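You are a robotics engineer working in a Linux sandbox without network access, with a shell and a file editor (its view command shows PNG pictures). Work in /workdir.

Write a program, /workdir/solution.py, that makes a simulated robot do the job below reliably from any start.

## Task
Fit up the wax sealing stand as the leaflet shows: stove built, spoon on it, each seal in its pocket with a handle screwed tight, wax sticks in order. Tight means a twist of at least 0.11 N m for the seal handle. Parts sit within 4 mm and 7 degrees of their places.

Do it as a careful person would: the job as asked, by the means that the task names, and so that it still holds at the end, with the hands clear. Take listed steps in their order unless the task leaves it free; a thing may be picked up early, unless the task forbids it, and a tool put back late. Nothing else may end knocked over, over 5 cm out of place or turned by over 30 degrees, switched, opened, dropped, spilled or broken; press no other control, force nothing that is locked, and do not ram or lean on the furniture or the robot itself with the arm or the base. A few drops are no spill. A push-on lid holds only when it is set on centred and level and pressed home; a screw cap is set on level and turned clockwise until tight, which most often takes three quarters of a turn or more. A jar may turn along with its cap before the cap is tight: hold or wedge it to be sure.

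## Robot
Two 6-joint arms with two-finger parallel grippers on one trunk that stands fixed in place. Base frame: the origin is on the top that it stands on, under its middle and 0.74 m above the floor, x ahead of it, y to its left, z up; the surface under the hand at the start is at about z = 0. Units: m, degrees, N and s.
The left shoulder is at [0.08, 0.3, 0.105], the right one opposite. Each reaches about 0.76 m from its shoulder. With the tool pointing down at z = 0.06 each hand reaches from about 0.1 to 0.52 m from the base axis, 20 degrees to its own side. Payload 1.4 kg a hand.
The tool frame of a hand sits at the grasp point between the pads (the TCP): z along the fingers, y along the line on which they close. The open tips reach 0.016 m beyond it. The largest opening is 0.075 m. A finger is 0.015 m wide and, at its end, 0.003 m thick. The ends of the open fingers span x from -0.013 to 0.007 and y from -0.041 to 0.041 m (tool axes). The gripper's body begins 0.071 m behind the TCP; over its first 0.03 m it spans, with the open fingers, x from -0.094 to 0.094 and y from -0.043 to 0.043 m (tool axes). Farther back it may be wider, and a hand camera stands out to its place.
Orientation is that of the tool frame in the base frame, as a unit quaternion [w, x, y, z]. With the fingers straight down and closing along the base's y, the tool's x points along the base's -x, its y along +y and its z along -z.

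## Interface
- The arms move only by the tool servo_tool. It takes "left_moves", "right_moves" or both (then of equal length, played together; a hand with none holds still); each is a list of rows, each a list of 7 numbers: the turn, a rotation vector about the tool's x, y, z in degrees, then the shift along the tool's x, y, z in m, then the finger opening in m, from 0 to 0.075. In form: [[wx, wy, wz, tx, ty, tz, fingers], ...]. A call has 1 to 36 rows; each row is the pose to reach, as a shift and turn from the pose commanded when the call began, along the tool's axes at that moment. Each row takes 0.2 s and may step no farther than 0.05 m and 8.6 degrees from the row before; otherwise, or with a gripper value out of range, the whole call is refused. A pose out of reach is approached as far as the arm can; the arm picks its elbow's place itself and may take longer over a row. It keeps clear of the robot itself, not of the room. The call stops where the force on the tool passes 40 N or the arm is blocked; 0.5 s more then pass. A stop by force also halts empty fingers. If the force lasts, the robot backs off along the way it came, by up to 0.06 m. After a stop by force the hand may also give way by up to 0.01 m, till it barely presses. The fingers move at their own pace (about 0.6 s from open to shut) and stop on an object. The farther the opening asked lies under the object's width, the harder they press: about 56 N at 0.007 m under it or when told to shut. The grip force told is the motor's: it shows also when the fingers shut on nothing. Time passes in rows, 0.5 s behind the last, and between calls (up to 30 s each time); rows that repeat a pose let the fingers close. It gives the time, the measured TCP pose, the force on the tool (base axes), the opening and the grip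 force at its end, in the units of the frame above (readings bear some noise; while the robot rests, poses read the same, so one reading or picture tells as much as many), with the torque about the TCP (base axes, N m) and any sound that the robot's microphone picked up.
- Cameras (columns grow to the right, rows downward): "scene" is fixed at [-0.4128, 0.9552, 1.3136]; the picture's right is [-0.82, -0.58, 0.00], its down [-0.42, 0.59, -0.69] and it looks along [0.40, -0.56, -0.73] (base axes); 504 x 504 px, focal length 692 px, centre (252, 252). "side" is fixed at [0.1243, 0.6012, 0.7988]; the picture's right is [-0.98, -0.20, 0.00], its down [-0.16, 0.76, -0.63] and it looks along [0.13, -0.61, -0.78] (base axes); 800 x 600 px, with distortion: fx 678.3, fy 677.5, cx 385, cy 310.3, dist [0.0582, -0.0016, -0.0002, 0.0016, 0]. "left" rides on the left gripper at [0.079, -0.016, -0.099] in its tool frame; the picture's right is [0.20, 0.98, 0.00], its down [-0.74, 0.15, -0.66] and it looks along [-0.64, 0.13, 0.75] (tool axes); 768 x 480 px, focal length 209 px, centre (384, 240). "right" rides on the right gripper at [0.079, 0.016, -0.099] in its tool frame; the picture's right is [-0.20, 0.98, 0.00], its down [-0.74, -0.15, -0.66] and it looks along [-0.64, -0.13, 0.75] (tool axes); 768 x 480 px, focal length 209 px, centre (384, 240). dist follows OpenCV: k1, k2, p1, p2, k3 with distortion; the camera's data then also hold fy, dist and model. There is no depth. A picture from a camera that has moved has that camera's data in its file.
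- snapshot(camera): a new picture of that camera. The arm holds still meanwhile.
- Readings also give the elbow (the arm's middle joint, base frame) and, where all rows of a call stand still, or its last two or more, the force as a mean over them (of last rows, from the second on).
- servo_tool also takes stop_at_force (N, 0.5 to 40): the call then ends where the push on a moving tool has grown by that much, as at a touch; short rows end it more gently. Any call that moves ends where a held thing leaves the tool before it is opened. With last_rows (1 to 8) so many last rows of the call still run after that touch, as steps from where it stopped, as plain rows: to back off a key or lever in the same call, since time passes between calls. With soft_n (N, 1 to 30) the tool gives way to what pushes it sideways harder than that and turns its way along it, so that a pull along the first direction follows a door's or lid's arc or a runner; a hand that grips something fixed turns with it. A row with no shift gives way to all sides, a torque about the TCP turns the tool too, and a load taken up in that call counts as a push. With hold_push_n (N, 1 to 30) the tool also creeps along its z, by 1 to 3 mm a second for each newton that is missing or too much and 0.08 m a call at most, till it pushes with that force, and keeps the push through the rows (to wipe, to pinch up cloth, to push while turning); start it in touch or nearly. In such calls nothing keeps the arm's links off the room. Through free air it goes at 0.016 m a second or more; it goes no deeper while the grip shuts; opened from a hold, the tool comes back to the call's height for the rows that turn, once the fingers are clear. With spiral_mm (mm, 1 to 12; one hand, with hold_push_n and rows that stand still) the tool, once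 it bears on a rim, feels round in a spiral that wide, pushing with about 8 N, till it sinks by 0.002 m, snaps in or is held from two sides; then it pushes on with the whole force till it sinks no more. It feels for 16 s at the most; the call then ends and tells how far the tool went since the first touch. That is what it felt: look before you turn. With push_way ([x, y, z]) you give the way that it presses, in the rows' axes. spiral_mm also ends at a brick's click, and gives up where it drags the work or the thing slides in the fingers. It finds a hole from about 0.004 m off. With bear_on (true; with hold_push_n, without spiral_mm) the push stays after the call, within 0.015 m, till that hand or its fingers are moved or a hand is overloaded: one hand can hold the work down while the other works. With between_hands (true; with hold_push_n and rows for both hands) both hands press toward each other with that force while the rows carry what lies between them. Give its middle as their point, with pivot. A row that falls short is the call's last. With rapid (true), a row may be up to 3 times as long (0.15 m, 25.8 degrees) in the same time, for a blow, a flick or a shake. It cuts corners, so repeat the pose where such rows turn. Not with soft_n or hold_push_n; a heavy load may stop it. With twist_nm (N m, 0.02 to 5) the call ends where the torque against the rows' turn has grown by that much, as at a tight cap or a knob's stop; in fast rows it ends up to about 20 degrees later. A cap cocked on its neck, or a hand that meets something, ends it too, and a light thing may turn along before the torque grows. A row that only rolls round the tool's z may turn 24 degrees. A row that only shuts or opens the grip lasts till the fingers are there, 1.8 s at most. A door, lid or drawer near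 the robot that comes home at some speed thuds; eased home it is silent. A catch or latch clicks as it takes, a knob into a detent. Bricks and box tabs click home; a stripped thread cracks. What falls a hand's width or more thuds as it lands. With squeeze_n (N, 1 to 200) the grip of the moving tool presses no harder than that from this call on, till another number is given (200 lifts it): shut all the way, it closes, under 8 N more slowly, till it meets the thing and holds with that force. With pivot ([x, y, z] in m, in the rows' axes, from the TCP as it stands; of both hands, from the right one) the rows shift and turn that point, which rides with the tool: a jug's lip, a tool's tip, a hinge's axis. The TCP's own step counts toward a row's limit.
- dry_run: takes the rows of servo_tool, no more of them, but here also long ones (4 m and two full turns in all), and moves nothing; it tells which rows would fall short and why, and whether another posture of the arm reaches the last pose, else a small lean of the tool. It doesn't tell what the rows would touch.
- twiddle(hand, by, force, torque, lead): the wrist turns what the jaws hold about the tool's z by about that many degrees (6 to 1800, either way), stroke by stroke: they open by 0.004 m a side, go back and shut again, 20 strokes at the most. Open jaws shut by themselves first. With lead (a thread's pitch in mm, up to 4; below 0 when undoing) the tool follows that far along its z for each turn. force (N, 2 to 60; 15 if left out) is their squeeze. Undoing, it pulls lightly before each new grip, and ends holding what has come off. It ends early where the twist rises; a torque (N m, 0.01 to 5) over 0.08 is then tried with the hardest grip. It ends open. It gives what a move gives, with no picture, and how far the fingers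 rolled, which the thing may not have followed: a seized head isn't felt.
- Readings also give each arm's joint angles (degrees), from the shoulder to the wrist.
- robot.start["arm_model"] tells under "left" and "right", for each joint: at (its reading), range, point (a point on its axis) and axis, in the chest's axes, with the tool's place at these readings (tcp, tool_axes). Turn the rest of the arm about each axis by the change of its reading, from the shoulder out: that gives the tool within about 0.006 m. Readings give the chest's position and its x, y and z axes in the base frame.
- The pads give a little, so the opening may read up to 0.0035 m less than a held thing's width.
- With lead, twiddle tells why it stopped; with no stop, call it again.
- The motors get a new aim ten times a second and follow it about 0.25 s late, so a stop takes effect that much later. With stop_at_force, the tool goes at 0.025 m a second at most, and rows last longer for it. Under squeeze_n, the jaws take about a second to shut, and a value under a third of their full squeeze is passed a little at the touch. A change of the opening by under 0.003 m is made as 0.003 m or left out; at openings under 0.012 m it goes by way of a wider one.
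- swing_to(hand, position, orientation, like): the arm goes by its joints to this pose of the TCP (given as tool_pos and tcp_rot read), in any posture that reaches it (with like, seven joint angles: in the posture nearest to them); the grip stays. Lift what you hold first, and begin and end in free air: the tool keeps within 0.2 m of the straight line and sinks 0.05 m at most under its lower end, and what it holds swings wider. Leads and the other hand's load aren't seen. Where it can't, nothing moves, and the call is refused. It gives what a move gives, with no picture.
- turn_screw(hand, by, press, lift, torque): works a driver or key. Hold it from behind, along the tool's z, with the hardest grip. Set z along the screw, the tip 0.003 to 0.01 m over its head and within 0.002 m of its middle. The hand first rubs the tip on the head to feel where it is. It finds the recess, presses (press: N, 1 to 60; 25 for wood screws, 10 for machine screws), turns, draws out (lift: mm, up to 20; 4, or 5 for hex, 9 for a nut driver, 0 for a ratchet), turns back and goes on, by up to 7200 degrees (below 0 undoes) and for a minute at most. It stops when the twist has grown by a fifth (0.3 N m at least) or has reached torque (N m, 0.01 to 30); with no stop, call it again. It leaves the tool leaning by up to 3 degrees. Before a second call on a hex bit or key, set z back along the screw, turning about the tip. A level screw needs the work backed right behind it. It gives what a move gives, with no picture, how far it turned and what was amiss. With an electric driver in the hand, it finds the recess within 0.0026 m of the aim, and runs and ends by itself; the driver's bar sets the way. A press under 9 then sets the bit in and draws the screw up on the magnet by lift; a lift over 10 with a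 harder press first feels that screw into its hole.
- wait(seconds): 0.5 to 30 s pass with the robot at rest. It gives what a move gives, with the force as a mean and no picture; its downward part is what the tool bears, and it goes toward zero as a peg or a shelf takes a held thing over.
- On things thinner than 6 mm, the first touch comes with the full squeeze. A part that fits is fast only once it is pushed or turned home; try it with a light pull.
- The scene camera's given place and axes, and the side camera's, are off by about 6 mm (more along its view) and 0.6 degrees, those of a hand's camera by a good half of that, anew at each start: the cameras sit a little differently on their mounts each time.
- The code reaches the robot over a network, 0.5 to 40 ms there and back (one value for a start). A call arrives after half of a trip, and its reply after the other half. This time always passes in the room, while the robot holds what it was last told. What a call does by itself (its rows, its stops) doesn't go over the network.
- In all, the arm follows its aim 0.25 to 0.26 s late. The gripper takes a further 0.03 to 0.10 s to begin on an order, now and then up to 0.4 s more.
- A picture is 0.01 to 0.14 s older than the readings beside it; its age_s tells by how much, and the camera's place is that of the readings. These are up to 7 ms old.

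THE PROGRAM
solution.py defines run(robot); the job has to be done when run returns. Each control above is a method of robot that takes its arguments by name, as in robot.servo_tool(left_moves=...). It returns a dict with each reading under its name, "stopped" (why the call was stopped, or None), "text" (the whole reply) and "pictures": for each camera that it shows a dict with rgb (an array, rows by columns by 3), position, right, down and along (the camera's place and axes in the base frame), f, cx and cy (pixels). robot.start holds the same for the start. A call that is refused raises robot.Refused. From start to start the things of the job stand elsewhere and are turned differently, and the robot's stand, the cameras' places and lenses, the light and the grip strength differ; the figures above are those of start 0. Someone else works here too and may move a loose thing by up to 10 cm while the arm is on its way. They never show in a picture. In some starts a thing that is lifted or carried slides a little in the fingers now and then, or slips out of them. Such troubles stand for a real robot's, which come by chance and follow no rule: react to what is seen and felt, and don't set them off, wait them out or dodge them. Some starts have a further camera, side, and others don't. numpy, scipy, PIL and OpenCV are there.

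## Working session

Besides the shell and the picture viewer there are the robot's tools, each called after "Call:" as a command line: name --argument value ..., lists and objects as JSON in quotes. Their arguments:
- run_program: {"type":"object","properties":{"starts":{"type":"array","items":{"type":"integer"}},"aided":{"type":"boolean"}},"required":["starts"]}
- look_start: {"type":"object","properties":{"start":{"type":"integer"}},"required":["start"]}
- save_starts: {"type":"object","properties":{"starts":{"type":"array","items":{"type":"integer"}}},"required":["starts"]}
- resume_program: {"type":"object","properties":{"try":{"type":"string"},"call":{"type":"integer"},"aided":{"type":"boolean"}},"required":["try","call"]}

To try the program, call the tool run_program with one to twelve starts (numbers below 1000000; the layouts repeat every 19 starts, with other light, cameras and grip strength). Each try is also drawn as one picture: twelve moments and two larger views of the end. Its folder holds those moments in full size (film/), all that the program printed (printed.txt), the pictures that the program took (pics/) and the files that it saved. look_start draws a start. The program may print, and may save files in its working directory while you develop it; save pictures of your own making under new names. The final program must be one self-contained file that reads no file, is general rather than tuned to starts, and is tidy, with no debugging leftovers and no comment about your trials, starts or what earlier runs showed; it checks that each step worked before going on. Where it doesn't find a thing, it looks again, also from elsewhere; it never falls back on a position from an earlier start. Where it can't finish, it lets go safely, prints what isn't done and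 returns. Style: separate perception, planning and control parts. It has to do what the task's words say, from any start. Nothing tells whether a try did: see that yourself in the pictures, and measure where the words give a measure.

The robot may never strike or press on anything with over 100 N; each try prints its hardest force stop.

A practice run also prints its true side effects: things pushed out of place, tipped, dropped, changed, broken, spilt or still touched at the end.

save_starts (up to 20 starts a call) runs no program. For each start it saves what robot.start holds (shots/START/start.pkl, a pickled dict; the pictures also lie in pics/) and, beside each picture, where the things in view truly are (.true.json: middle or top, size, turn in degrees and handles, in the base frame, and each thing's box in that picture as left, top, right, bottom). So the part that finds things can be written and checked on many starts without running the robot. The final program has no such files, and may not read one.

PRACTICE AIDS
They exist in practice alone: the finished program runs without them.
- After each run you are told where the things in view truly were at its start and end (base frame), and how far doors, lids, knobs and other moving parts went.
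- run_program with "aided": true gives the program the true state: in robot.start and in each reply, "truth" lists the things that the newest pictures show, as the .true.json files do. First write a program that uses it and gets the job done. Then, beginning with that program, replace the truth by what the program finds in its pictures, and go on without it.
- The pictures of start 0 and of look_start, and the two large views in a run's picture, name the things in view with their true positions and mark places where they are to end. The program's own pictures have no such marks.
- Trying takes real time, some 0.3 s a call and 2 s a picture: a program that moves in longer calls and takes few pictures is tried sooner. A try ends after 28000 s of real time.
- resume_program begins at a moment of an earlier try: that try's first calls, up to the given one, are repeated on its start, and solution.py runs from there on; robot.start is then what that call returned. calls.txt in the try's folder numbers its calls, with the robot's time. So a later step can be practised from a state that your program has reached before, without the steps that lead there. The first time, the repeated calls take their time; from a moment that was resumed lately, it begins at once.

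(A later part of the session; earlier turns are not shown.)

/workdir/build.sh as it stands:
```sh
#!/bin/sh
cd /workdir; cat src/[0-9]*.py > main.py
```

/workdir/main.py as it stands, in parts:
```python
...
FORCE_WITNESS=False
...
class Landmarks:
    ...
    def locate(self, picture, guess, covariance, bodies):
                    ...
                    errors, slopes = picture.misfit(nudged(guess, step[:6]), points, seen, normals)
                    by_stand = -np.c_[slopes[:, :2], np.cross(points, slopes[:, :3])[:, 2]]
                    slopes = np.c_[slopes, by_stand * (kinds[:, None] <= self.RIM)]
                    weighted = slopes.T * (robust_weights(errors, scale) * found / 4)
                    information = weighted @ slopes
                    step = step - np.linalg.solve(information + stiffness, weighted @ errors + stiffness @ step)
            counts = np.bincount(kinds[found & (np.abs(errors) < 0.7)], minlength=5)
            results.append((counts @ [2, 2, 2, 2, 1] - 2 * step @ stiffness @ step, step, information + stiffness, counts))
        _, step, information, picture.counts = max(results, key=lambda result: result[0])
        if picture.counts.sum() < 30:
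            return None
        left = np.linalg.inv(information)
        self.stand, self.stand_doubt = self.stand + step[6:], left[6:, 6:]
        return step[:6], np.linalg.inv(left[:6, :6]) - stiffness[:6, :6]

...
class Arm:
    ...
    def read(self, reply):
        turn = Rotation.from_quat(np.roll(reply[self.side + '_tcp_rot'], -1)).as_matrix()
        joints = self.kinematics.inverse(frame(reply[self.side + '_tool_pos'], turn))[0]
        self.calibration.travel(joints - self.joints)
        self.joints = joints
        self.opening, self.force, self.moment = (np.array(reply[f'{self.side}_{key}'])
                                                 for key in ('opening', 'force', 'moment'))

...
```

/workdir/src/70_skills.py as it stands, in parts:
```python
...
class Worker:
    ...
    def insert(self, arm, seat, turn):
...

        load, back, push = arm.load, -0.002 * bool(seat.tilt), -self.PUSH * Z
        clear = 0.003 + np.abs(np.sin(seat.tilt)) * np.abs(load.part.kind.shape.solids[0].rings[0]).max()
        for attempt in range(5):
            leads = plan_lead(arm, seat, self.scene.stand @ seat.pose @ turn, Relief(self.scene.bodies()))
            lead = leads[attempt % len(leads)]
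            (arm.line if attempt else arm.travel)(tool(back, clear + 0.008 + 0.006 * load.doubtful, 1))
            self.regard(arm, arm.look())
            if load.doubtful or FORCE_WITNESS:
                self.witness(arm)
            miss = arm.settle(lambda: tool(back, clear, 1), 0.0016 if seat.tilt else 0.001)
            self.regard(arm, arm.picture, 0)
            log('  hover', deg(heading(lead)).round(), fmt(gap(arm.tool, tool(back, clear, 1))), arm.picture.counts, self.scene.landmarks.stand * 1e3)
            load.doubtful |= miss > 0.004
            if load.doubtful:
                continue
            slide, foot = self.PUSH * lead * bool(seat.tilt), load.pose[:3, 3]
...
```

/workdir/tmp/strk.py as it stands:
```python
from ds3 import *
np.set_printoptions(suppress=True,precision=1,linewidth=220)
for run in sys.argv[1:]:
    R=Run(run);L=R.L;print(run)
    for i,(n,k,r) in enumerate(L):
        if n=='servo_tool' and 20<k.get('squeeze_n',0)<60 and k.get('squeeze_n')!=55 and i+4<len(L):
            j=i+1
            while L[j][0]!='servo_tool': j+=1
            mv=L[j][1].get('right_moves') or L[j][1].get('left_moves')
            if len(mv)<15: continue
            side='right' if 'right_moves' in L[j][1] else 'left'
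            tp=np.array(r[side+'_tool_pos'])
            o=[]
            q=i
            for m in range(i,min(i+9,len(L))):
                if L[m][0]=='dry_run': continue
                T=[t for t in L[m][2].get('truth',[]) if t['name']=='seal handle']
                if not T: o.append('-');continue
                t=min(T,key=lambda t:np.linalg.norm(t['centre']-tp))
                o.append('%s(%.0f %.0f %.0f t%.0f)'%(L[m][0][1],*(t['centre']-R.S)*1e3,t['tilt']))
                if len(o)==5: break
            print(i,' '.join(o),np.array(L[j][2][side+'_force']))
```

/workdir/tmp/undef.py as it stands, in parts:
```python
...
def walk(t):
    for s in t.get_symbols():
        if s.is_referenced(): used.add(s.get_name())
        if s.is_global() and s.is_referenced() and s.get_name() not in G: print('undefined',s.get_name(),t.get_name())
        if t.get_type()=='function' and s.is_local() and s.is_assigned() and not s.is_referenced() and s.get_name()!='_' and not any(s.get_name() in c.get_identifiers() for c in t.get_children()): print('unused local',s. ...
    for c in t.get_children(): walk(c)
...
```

```bash
cd /workdir && sed -n 305,345p runs/021_start88/my.txt | cut -c1-260; ./py tmp/strk.py 021_start26 | cut -c1-130 | head -14; grep -h "stroke" runs/021_start26/my.txt runs/021_start34/my.txt | cut -c1-140
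```

```text
melting spoon left 4.39 [[43.0, -12.0, 138.0, 62.0, 88.0, 110.0], [51.0, 41.0, 54.0, 77.0, 97.0, -37.0]] t 1140/567
    track melting spoon 0.0 -0.4 -0.2 | -0.1 0.0 -0.1 143 0.69
  pick 0.03 2.9 -0.8 1.4 | -0.5 -0.4 0.6 [  0   0  60   0 134]
    track melting spoon -0.1 -0.6 -0.4 | -0.2 0.0 -0.0 285 0.73
  pick 0.012 0.2 0.3 0.0 | 0.1 -0.0 -0.1 [  0   0  45   0 117]
    track melting spoon -0.2 -0.7 -0.6 | -0.3 0.1 0.1 422 0.71
  pick 0 0.8 -0.5 3.1 | 0.0 -0.2 -0.4 [  0   0  43   0 110]
    track melting spoon -0.2 -0.8 -0.7 | -0.4 0.1 0.1 559 0.70
  pick 0 0.8 -0.6 3.2 | 0.1 -0.2 -0.3 [  0   0  41   0 111]
    track melting spoon -0.3 -0.8 -0.7 | -0.4 0.1 0.2 555 0.68
  pick 0 0.9 -0.7 3.3 | 0.2 -0.2 -0.3 [  0   0  41   0 112]
  gripped 0.0104 0.012
   in hand 2.0 -1.7 1.1 | 8.3 2.4 0.1 35 0.37 0.72 4.4 0.0102 DOUBT T(1 0 -1 t3/9)
   in hand 2.2 -1.3 0.7 | 6.6 2.4 0.0 35 0.39 0.73 4.2 0.0102 DOUBT T(-0 0 -1 t2/9)
   route cost 10.8
  refused [ 74.4  -4.2 101.2  51.4  87.2   1.1] -0.014721121775772533
  refused [ 74.4  -1.3 110.1  55.   87.3   1. ] 0.01900342497417396
   WITNESS 2 [-125. -265. -119.] 0.1 -2.8 -0.8 | 13.8 -0.3 0.1 193 0.36 0.46 T(-1 0 -1 t14/9)
   in hand 0.1 -0.0 0.1 | 0.0 0.1 0.0 32 0.27 0.27 0.1 0.01  T(-0 1 -2 t2/5)
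  hover 90.0 -0.6 0.5 -0.2 | 0.2 0.1 0.1 [ 36  25  12   7 168] [-0.9  0.7  7. ]
   in hand 0.1 -0.0 0.1 | 0.0 0.1 0.0 30 0.30 0.30 0.1 0.01  T(-1 1 -1 t2/4)
  felt -2.1 2.5 -7.3 | 0.8 0.5 0.0 [ 1.7 -1.4  0.2] [-0.9  0.6  6.8]
   in hand 0.1 -0.0 0.1 | 0.0 0.1 0.0 30 0.29 0.29 0.1 0.01  T(-0 0 -2 t2/4)
  down -1.5 1.3 -10.1 | 0.6 0.3 -0.1 [ 1.7 -0.8  1.9] [-0.9  0.6  6.8]
    track melting spoon -0.3 0.5 -0.3 | -0.2 0.0 0.3 279 0.62
  seated True (22 84 88 y-89 t0)
red wax stick left 1.10 [[26.0, 6.0, 105.0, 49.0, 97.0, 29.0], [48.0, 17.0, 89.0, 56.0, 75.0, -37.0]] t 1196/613
    track red wax stick -0.0 0.0 -0.0 | 0.0 -0.0 -0.3 81 0.56
  pick 0.03 0.4 -0.3 1.0 | -0.5 -0.2 1.0 [ 0  4 73 33 80]
    track red wax stick -0.0 0.0 0.0 | 0.0 -0.0 -0.6 160 0.56
  pick 0.012 0.7 0.8 0.3 | 0.1 0.0 -0.2 [ 0 11 82 27 83]
    track red wax stick -0.0 -0.0 0.0 | 0.0 -0.0 -0.8 236 0.58
  pick 0 -0.0 0.6 1.0 | 0.3 -0.1 0.2 [ 0  7 81 22 94]
  gripped 0.0104 0.011
   in hand -0.8 0.1 -0.6 | -0.0 -0.7 0.0 61 0.59 0.66 1.0 0.0104  T(-1 -0 1 t1/1)
   in hand -0.6 -0.2 0.2 | 0.1 -0.4 -0.0 72 0.47 0.51 0.7 0.0104  T(-1 0 -1 t8/8)
   in hand -0.8 -0.0 0.2 | 0.0 -0.5 -0.0 72 0.52 0.52 0.9 0.0104  T(-1 1 -1 t8/8)
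  hover 135.0 -0.1 -0.3 0.6 | -0.2 -0.3 -0.3 [ 13   4  20  11 145] [-0.9  0.5  6.9]
   in hand 0.3 0.3 -0.1 | -0.2 0.2 0.0 52 0.46 0.46 0.4 0.0104  T(-1 1 -1 t1/1)
  felt -1.2 0.1 -11.0 | 1.0 -0.0 -0.1 [-1.  -0.2  0.6] [-0.8  0.5  7.2]
   in hand 0.3 0.4 -0.1 | -0.2 0.2 0.1 43 0.49 0.49 0.5 0.0104  T(-1 0 -0 t0/0)
021_start26
349 e(35 -40 90 t0) e(35 -40 89 t1) e(35 -40 89 t0) e(35 -40 89 t0) n(35 -40 89 t0) [ 0.  -2.2  0.7]
354 e(35 -40 89 t0) e(36 -40 89 t1) e(35 -40 89 t0) e(35 -40 89 t0) n(35 -40 89 t0) [-0.5 -0.9  0.4]
359 e(35 -40 89 t0) e(35 -40 88 t1) e(35 -40 88 t0) e(35 -40 88 t0) n(35 -40 88 t0) [-2.1 -2.1  0.6]
364 e(36 -40 88 t1) e(35 -40 88 t0) e(35 -40 88 t0) e(35 -40 88 t0) n(35 -40 88 t0) [-0.7 -2.1  1.1]
369 e(36 -40 88 t1) e(35 -40 87 t1) e(35 -40 87 t0) e(35 -40 87 t0) n(35 -40 87 t0) [-1.1 -2.9  0.9]
374 e(36 -40 87 t0) e(35 -40 87 t0) e(35 -40 87 t0) e(35 -40 87 t0) n(35 -40 87 t0) [-1.6 -2.  -0.8]
379 e(35 -40 87 t0) e(35 -40 86 t0) e(35 -40 86 t0) e(35 -40 86 t0) n(35 -40 86 t0) [-2.7 -3.3 -0.1]
384 e(35 -40 86 t0) e(35 -40 86 t0) e(35 -40 86 t0) e(35 -40 86 t0) n(35 -40 86 t0) [-1.7 -2.7  1.5]
389 e(35 -40 86 t0) e(35 -40 85 t0) e(35 -40 85 t0) e(35 -40 85 t0) n(35 -40 85 t0) [-2.1 -3.3 -0.3]
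394 e(36 -40 85 t1) e(35 -40 85 t1) e(35 -40 85 t0) e(35 -40 85 t0) n(35 -40 85 t0) [-1.2 -2.6  1.3]
399 e(35 -40 85 t0) e(35 -40 85 t0) e(35 -40 85 t0) n(35 -40 85 t0) e(35 -40 85 t0) [-2.1 -2.2 -0.2]
435 e(35 -106 90 t0) e(35 -106 89 t0) e(35 -106 89 t0) e(35 -106 89 t0) n(35 -106 89 t0) [-2.5 -3.5  0.3]
440 e(35 -106 89 t0) e(35 -106 89 t1) e(35 -106 89 t0) e(35 -106 89 t0) n(35 -106 89 t0) [-1.6 -2.8 -0.1]
  strokes right 25 [[30.0, 41.0, 53.0, 73.0, 50.0, -76.0], [47.0, 41.0, 53.0, 73.0, 127.0, 69.0]]
   stroke 0.00 0.7 0.5 -0.5 | 0.1 -0.2 0.0 0.0246 -0.04 [-0.9  0.4  1.3] (35 -40 89 y97 t1)
   stroke 0.38 -1.0 -0.2 -0.4 | -0.2 0.1 0.3 0.0246 0.08 [-0.9  0.4  0.6] (36 -40 89 y-38 t1)
   stroke 0.75 -0.1 0.5 0.3 | -0.0 0.1 0.1 0.0246 0.05 [-0.9  0.5  0.9] (35 -40 88 y-173 t1)
   stroke 1.12 0.2 0.1 -0.5 | 0.0 0.1 0.0 0.0246 -0.03 [-0.8  0.5  1.1] (35 -40 88 y51 t0)
   stroke 1.50 0.0 1.2 1.0 | 0.0 -0.1 0.1 0.0246 -0.04 [-0.8  0.6  0.5] (35 -40 87 y-84 t1)
   stroke 1.88 0.0 0.0 -0.7 | -0.1 -0.0 0.1 0.0246 0.02 [-0.8  0.6  0.4] (35 -40 87 y141 t0)
   stroke 2.25 -0.5 0.5 0.1 | -0.1 -0.1 0.0 0.0246 0.02 [-0.8  0.6  1. ] (35 -40 86 y6 t0)
   stroke 2.62 -1.1 0.3 0.6 | -0.0 -0.0 0.1 0.0246 -0.02 [-0.8  0.6  1. ] (35 -40 86 y-129 t0)
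   stroke 3.00 -0.5 0.1 -1.2 | -0.1 0.1 0.1 0.0246 0.02 [-0.8  0.6  1. ] (35 -40 85 y95 t0)
   stroke 3.38 0.0 1.3 1.2 | 0.0 0.1 0.1 0.0246 -0.02 [-0.8  0.6  0.8] (35 -40 85 y-40 t1)
   stroke 3.75 -0.8 -0.7 -1.2 | -0.1 0.1 0.2 0.0246 0.21 [-0.8  0.6  0.8] (35 -40 85 y-130 t0)
  strokes right 27 [[26.0, 36.0, 59.0, 77.0, 59.0, -81.0], [38.0, 36.0, 60.0, 77.0, 118.0, 74.0]]
   stroke 0.00 0.1 0.1 -0.3 | 0.1 -0.0 0.0 0.0246 -0.01 [-0.7  0.3  0.5] (35 -106 89 y56 t0)
   stroke 0.41 -0.7 1.6 0.0 | 0.0 -0.2 0.4 0.0246 0.04 [-0.7  0.3  0.1] (35 -106 89 y-91 t1)
   stroke 0.81 0.2 0.0 0.5 | 0.1 -0.2 0.0 0.0246 0.02 [-0.7  0.3  0.3] (35 -106 88 y123 t1)
   stroke 1.22 0.1 0.4 -0.4 | 0.0 -0.0 0.2 0.0246 -0.01 [-0.7  0.3  0.1] (35 -106 88 y-24 t0)
   stroke 1.62 0.9 1.2 0.8 | 0.0 -0.2 0.1 0.0246 -0.02 [-0.7  0.3 -0. ] (35 -107 87 y-170 t1)
   stroke 2.03 -0.6 -0.9 -0.6 | -0.0 0.0 0.1 0.0246 -0.02 [-0.7  0.3 -0. ] (35 -106 87 y44 t0)
   stroke 2.44 -0.8 0.5 0.5 | -0.0 0.1 -0.0 0.0246 0.03 [-0.6  0.3  0.2] (35 -106 86 y-103 t0)
   stroke 2.84 -1.3 0.3 -0.2 | -0.1 -0.0 0.1 0.0246 0.05 [-0.6  0.4  0.1] (35 -106 86 y110 t0)
   stroke 3.25 0.3 -0.7 -1.0 | -0.2 0.3 0.0 0.0246 -0.02 [-0.6  0.4  0. ] (35 -106 85 y-36 t0)
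   stroke 3.66 -1.9 -0.3 -2.0 | -0.2 0.4 0.0 0.0246 0.20 [-0.6  0.4  0.2] (35 -106 85 y-161 t0)
  strokes right 28 [[34.0, 26.0, 74.0, 72.0, 59.0, -82.0], [47.0, 28.0, 71.0, 76.0, 118.0, 81.0]]
   stroke 0.00 1.4 -1.1 0.1 | -0.2 -0.2 -0.5 0.0246 0.01 [-0.8 -0.1  1.3] (-33 -73 89 y22 t0)
   stroke 0.42 -0.9 1.8 0.6 | 0.0 0.1 0.3 0.0246 0.02 [-0.8 -0.1  1.5] (-34 -74 89 y-130 t1)
   stroke 0.84 -0.3 -0.3 0.4 | 0.1 -0.2 0.1 0.0246 0.00 [-0.7 -0.1  1.3] (-33 -74 88 y78 t1)
   stroke 1.27 -0.7 0.4 0.0 | -0.0 0.0 0.1 0.0246 0.01 [-0.7 -0.   1.3] (-33 -74 88 y-74 t1)
   stroke 1.69 0.3 0.4 0.6 | 0.1 -0.2 0.2 0.0245 -0.03 [-0.7 -0.   1.2] (-33 -74 87 y134 t1)
   stroke 2.11 0.1 -0.0 0.1 | 0.0 0.2 -0.0 0.0246 0.00 [-0.7 -0.   0.9] (-33 -74 87 y-17 t1)
   stroke 2.53 -0.4 0.3 0.9 | 0.1 0.0 0.1 0.0246 -0.03 [-0.7  0.   0.8] (-33 -74 86 y-169 t0)
   stroke 2.95 0.3 1.1 -0.2 | -0.1 -0.0 0.0 0.0246 0.02 [-0.6  0.   0.7] (-33 -74 86 y39 t1)
   stroke 3.38 0.6 -0.7 0.5 | -0.0 0.0 0.1 0.0246 0.00 [-0.6  0.   1. ] (-33 -74 85 y-113 t1)
   stroke 3.80 -0.1 0.8 0.5 | 0.0 -0.2 -0.0 0.0245 0.21 [-0.6  0.1  1.1] (-33 -74 85 y170 t0)
  strokes right 28 [[22.0, 30.0, 68.0, 73.0, 60.0, -77.0], [34.0, 32.0, 64.0, 78.0, 119.0, 85.0]]
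   stroke 0.00 0.3 -0.8 0.5 | -0.0 -0.2 -0.2 0.0246 0.04 [-0.7  0.5  2.6] (35 -40 89 y126 t0)
   stroke 0.42 -1.4 1.8 0.5 | -0.2 0.3 0.4 0.0246 -0.01 [-0.7  0.5  1.7] (35 -39 89 y-27 t0)
   stroke 0.84 -1.6 1.0 -0.7 | -0.0 0.2 0.1 0.0246 -0.04 [-0.7  0.6  0.3] (35 -40 88 y-180 t0)
   stroke 1.27 -0.4 0.8 0.3 | -0.1 0.1 0.0 0.0246 -0.01 [-0.7  0.6 -0. ] (35 -40 88 y28 t0)
   stroke 1.69 -0.2 0.4 0.1 | -0.1 0.1 0.1 0.0246 -0.04 [-0.7  0.6  0. ] (35 -40 87 y-125 t1)
   stroke 2.11 -0.2 0.4 -0.5 | 0.1 -0.0 0.1 0.0246 -0.01 [-0.6  0.6 -0.1] (35 -40 87 y83 t1)
   stroke 2.53 -0.5 0.2 1.0 | 0.1 0.1 0.1 0.0246 -0.00 [-0.6  0.6  0. ] (35 -40 86 y-69 t0)
   stroke 2.95 0.6 0.5 0.8 | -0.1 -0.1 -0.0 0.0246 0.00 [-0.6  0.6  0.5] (35 -40 86 y138 t1)
   stroke 3.38 -1.1 0.2 -0.4 | 0.1 -0.0 -0.0 0.0246 -0.03 [-0.7  0.6  0.7] (35 -40 85 y-14 t0)
   stroke 3.80 -0.1 0.1 -0.1 | 0.1 -0.0 0.0 0.0246 0.17 [-0.6  0.6  0.6] (35 -40 85 y-85 t0)
   stroke 4.22 -0.0 0.1 -0.0 | -0.0 0.1 -0.1 0.0246 0.20 [-0.6  0.7  0.3] (35 -40 85 y-85 t0)
  strokes right 28 [[13.0, 23.0, 78.0, 70.0, 60.0, -78.0], [26.0, 25.0, 75.0, 74.0, 119.0, 86.0]]
   stroke 0.00 0.3 0.9 1.0 | 0.0 -0.4 0.2 0.0246 0.02 [-0.7  0.5  1.5] (35 -106 89 y67 t1)
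   stroke 0.42 -0.2 0.2 -0.6 | -0.1 0.1 0.2 0.0246 0.01 [-0.7  0.5  1. ] (35 -106 89 y-86 t0)
   stroke 0.84 -1.1 -0.0 0.2 | -0.0 0.2 -0.0 0.0246 0.00 [-0.7  0.5  0.7] (35 -106 88 y122 t0)
   stroke 1.27 -0.2 0.2 -0.5 | -0.0 0.0 0.1 0.0246 -0.02 [-0.6  0.5  0.3] (35 -106 88 y-30 t0)
   stroke 1.69 0.3 0.1 0.6 | -0.2 0.0 0.2 0.0246 -0.02 [-0.7  0.5  0.2] (35 -106 87 y178 t1)
   stroke 2.11 -0.3 0.4 0.1 | -0.1 0.1 -0.0 0.0246 0.01 [-0.6  0.5 -0.2] (35 -106 87 y26 t0)
   stroke 2.53 -0.7 0.1 -0.1 | 0.1 0.0 0.1 0.0246 0.03 [-0.6  0.5 -0.2] (35 -106 86 y-127 t1)
   stroke 2.95 0.1 0.2 -0.1 | -0.0 0.0 0.1 0.0246 -0.01 [-0.6  0.5 -0.2] (35 -106 85 y81 t0)
   stroke 3.38 0.2 0.6 0.1 | -0.0 0.1 -0.0 0.0246 -0.01 [-0.6  0.5 -0.3] (35 -106 85 y-71 t1)
   stroke 3.80 0.2 0.6 -0.3 | 0.0 -0.0 0.2 0.0246 0.18 [-0.6  0.5 -0.3] (35 -106 85 y-145 t0)
  strokes right 28 [[26.0, 14.0, 89.0, 69.0, 70.0, -74.0], [31.0, 15.0, 88.0, 71.0, 109.0, 81.0]]
   stroke 0.00 0.8 0.0 0.6 | 0.1 -0.2 -0.1 0.0246 0.02 [-0.6  0.4 -0.9] (-33 -73 89 y97 t0)
   stroke 0.42 -1.2 -0.8 -1.3 | -0.3 0.4 -0.0 0.0246 0.05 [-0.6  0.4 -0.6] (-32 -73 89 y-55 t1)
   stroke 0.84 -0.5 -0.8 -0.1 | -0.1 0.1 0.1 0.0246 -0.03 [-0.7  0.4 -0.2] (-33 -73 88 y152 t0)
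   stroke 1.27 -0.3 -0.3 -0.3 | 0.1 -0.0 -0.1 0.0246 -0.02 [-0.7  0.4 -0.6] (-33 -73 88 y0 t0)
   stroke 1.69 0.2 0.0 0.8 | -0.2 -0.1 0.0 0.0246 -0.03 [-0.7  0.4 -1. ] (-33 -73 87 y-152 t0)
   stroke 2.11 -0.1 -0.4 -0.6 | 0.0 0.2 0.1 0.0246 -0.01 [-0.6  0.5 -0.9] (-33 -73 87 y55 t0)
   stroke 2.53 0.4 -0.8 -0.1 | 0.2 0.2 -0.0 0.0246 0.01 [-0.6  0.5 -1. ] (-33 -73 86 y-97 t1)
   stroke 2.95 -0.1 0.1 0.3 | 0.0 -0.4 0.1 0.0246 -0.02 [-0.6  0.5 -1.2] (-33 -73 86 y110 t1)
   stroke 3.38 -0.2 0.4 0.1 | -0.0 0.3 -0.2 0.0246 0.01 [-0.6  0.5 -0.9] (-33 -73 85 y-42 t0)
   stroke 3.80 -0.4 -0.3 0.8 | -0.1 -0.0 0.2 0.0246 0.15 [-0.6  0.5 -1.5] (-33 -73 85 y-116 t0)
   stroke 4.22 0.4 0.0 0.4 | 0.1 -0.2 0.1 0.0246 0.14 [-0.7  0.5 -1.1] (-33 -73 85 y-116 t0)
   stroke 4.64 -0.1 -0.1 0.1 | 0.3 0.1 -0.0 0.0246 0.17 [-0.7  0.5 -1.1] (-33 -73 85 y-116 t0)
```

```bash
cd /workdir && cp solution.py tmp/dev_solution.py && cat > tmp/release.py <<'EOF'
import ast,glob,re
src=''.join(open(f).read() for f in sorted(glob.glob('/workdir/src/[0-9]*.py')) if '01_dev' not in f)
def is_dev(n): return isinstance(n,ast.Expr) and isinstance(n.value,ast.Call) and getattr(n.value.func,'id','') in('log','dev_cap')
drop=set()
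for n in ast.walk(ast.parse(src)):
    if is_dev(n): drop|=set(range(n.lineno,n.end_lineno+1))
lines=[l for i,l in enumerate(src.split('\n'),1) if i not in drop and not l.endswith('# DEV')]
s='\n'.join(lines)
for a,b in [(' or FORCE_WITNESS',''),('information, picture.counts = max','information, counts = max'),('picture.counts.sum()','counts.sum()')]:
    assert a in s,a;s=s.replace(a,b)
s=s.rstrip('\n')+'\n'
ast.parse(s);open('/workdir/final.py','w').write(s)
L=s.split('\n');print(len(L),'lines;',{w:sum(len(l)>w for l in L) for w in (100,110,120,130,140)})
EOF
sed -i 's/^\(            miss = gap(arm.tool, self.scene.pose(handle) @ arc\[0\])\)$/\1  # DEV/' src/70_skills.py && ./build.sh && ./py tmp/release.py && ./py tmp/undef.py final.py; grep -n "log(\|fmt(\|true_\|now(\|where()" final.py | grep -v "np\.\(log\|where\)"; python3 -m pyflakes final.py 2>&1 | head; awk 'length>120{print FILENAME":"FNR": "length}' final.py | wc -l
```

```text
2290 lines; {100: 313, 110: 162, 120: 49, 130: 4, 140: 0}
unused local thick finger_points
unused local middle resting
unused local i genexpr
unused local i genexpr
unused local hand elbow_room
unused local radii elbow_room
unused local forearm elbow_room
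unused local start ramp
unused local before ramp
unused local end ramp
unused local after ramp
unused globals {'wax_stick', 'run'}
unused methods/attrs {'force'}
python3.13: No module named pyflakes
49
```

```bash
cd /workdir && awk 'length>120 && $0 !~ /log\(/ {print FILENAME":"FNR": "$0}' src/[0-9]*.py | grep -v 01_dev | sed 's#src/##'
```

```text
05_solid.py:14:         edges = [(self.rings, np.roll(self.rings, -1, 1), faces[:-1], faces[1:]), (low, high, np.roll(sides, 1, 1), sides)]
10_things.py:13: SEAL_FACES = {'square': rectangle(0.011), 'hexagon': ring(0.0145, count=6, start=rad(30)), 'oval': ring(0.01, 0.0165, 20)}
10_things.py:75:         rear, thick = np.interp(z, knots, [-0.07, -0.047, -0.027, -0.0035]), np.interp(z, knots, [0.03, 0.0163, 0.0064, 0.002])
10_things.py:92: HAND_BALLS = np.array([(0.088, 0, -0.107, 0.03)] + [(x, y, -0.08, 0.03) for x in (-0.085, -0.04, 0.005) for y in (-0.045, 0, 0.045)]
10_things.py:172:         return np.take_along_axis(rests, np.sum(rests * ups[..., None, :], -1).argmax(-1)[..., None, None], -2)[..., 0, :]
10_things.py:239:               + pinches(raised(0.012) @ sideways(count), np.ptp(SEAL_FACES[name][:, 1]), 0.004, 0.004, range(-50, -19, 10), 1))
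10_things.py:241:                 spots(brass=np.vstack([at_height(along_edges(0.8 * SEAL_FACES[name], 0.009)[0][::1 + 2 * (count == 2)], z)
10_things.py:246:     profile = [(14, 7), (19, 6), (26, 6.7), (36, 8.9), (45, 11.6), (51, 12.9), (57, 13.1), (62.5, 12), (67.5, 9.2), (70.6, 4)]
10_things.py:269:                 spots(copper=np.vstack([hoops((0.013, 0.014), count=10), [(x, 0, 0.013) for x in (0.022, 0.03, 0.038)]]),
10_things.py:270:                       beech=carry(raised(0.0117) @ LYING, hoops(*[(z, 0.003) for z in np.linspace(0.049, 0.098, 7)], count=2))),
10_things.py:279:                 spots(**{colour: np.vstack([at_height(rectangle(0.004), z) for z in np.linspace(0.02, 0.087, 5)])}), 25, STICK_RACK_Y)
10_things.py:345:     handles = [Seat(HANDLE, seat.pose @ raised(0.0222), 0.0048, -rad(8), thread=0.004, covers=(seat,)) for seat in seals]
20_picture.py:64:         tints, edges = np.argmin(costs, 0), cv2.morphologyEx(self.brightness, cv2.MORPH_GRADIENT, np.ones((3, 3))) > 0.12
20_picture.py:71:         return shown.mean() ** 2 * np.sqrt(np.clip(-unit(rays)[:, 2], 0, 1)).mean() / np.linalg.norm(rays, axis=1).mean()
20_picture.py:204:         self.kinds, self.sides = (np.concatenate([np.full(len(group[0][0]), group[i]) for group in groups]) for i in (1, 2))
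20_picture.py:224:                   & (-rays[:, 2] > 0.2 * distance) & ~(behind & (kinds > self.RIM)) & (self.sides * np.sum(rays * across, 1) >= 0)
20_picture.py:265:             results.append((counts @ [2, 2, 2, 2, 1] - 2 * step @ stiffness @ step, step, information + stiffness, counts))
30_fit.py:38:                                    for (picture, camera), offset, (points, seen, normals, _) in zip(views, offsets, matches)])
30_fit.py:39:             errors, by_views, slopes = np.concatenate(errors), block_diag(*[s[:, :3] for s in slopes]), -np.vstack(slopes)[:, :3]
35_scene.py:10:         self.parts = [Part(kind) for kind in (*STICKS.values(), *[LEG] * 3, *[HANDLE] * 3, SPOON, PLATE, *SEALS.values(), TEA_LIGHT)]
35_scene.py:37:         return [(part.kind.shape, self.pose(part)) for part in self.parts if part.pose is not None and part not in without]
37_find.py:60:                 pixels = self.draws.choice(pixels, min(len(pixels), 8000 // len(self.pictures)), p=chances / chances.sum())
37_find.py:61:                 yaws, tilts = self.draws.uniform(0, 2 * np.pi, len(pixels)), self.draws.normal(size=(len(pixels), 3)) ** 3
37_find.py:63:                 spot = carry(drawn, self.draws.choice(kind.spots[kind.spots[:, 3] == tint, None, :3], len(pixels)))[:, 0]
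37_find.py:116:                 best = max(best, fit_free(self.shaken(kind, (pose, best.pose, level.pose, best.pose)[k % 4])), key=support)
37_find.py:125:         fits = [(0, self.scene.examine(kind, shifted(pose, -drop * Z), seat.doubt, pictures)) for drop in {0, seat.thread}]
37_find.py:175:                 sightings = {kind: sightings.get(kind) or self.likeliest(kind) for kind in dict.fromkeys(part.kind for part in group)}
37_find.py:180:                 part.pose, part.last = kind.aligned(fit.pose, frame(rotation=spin(Z, heading(fit.pose[:3, 2]))) @ LYING), None
40_kin.py:14:         self.tool = frame(np.add(model['tcp'], chest), Rotation.from_matrix(np.transpose(model['tool_axes'])).as_matrix())
40_kin.py:77:         return [(*points[1:3], 0.05), (*points[2:4], 0.05), (points[3], hand[2], 0.06), (*hand[:2], 0.08), (*hand[2:], 0.06)]
40_kin.py:84:         own = [(np.r_[self.base, 0], np.r_[self.base, 0.07], 0.062), (points[1, ..., None, :], points[2, ..., None, :], 0.042)]
40_kin.py:87:         return np.min(rooms + [off_line(forearm, start, end).min(0) - radius - 0.035 for start, end, radius in posts], 0)
40_kin.py:92:         return 1.5 * np.clip(1 - self.elbow_room(joints) / 0.025, 0, None) ** 2 + np.exp(-distances ** 2) @ self.dislikes
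45_plan.py:18:             heights = cv2.dilate(heights, cv2.getStructuringElement((cv2.MORPH_CROSS, cv2.MORPH_RECT)[margin % 2], (3, 3)))
45_plan.py:36:         return np.max([grazing] + [1 - self.clearance(points, low + drop) / max(room, wanted) for points, low, room in groups], 0)
45_plan.py:72:         links, total = arm.calibration.joints_for(tools)[1], 0.015 * len(joints) + 0.3 * kinematics.crowding(joints).sum()
45_plan.py:73:         corners = carry(tools @ arm.load.pose, arm.load.part.kind.shape.corners) if arm.load else carry(tools, [0.016 * Z])
45_plan.py:84:     for (rising, up), (sinking, down) in sorted(itertools.product(ups, downs), key=lambda pair: pair[0][0] + pair[1][0]):
45_plan.py:146:         costs = rate_grasps(arm, places @ grasp, arm.opening, relief) + 3 * np.linalg.norm((places - arm.held)[:, :2, 3], axis=1)
45_plan.py:201:     usable = (merits > 1.5) & ~hidden & arm.blank.within(cv2.erode(arm.blank.free, np.ones((91, 91)), borderValue=0), pixels)
45_plan.py:223:         self.arms, self.tools, self.costs, self.joints, self.eyes, self.fresh = (np.concatenate(c) for c in zip(*columns))
60_arm.py:117:             count = len(between(poses[-1], self.kinematics.forward(aim)[0], 0.9 * self.LONGEST_ROW, 0.9 * self.WIDEST_ROW))
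70_skills.py:105:             apart = np.min([np.linalg.norm(points[:, :2] - part.last[:2, 3], axis=1) for part in lost if part.last is not None]
70_skills.py:195:         """Open the fingers and back off; the part counts as lost. Returns pictures of where it may have come to rest."""
70_skills.py:216:         arm.press(ramp((arm.tool, 0 * Z, 0), (shifted(tool, 0.003 * Z), 0 * Z, 3), (tool, -Z, 3), (tool, 0 * Z, 1)), 0 * Z)
70_skills.py:312:         """Screw a handle down stroke by stroke, till a stroke meets the twist; squeeze harder if the pads slip early."""
80_job.py:40:             plans = [(part, planner(self.worker.arms, kind, part.pose, targets, relief)) for part, relief in reliefs.items()]
80_job.py:41:             return min([(plan.cost, part, plan) for part, plan in plans if plan], key=itemgetter(0), default=(np.inf, None, None))
```

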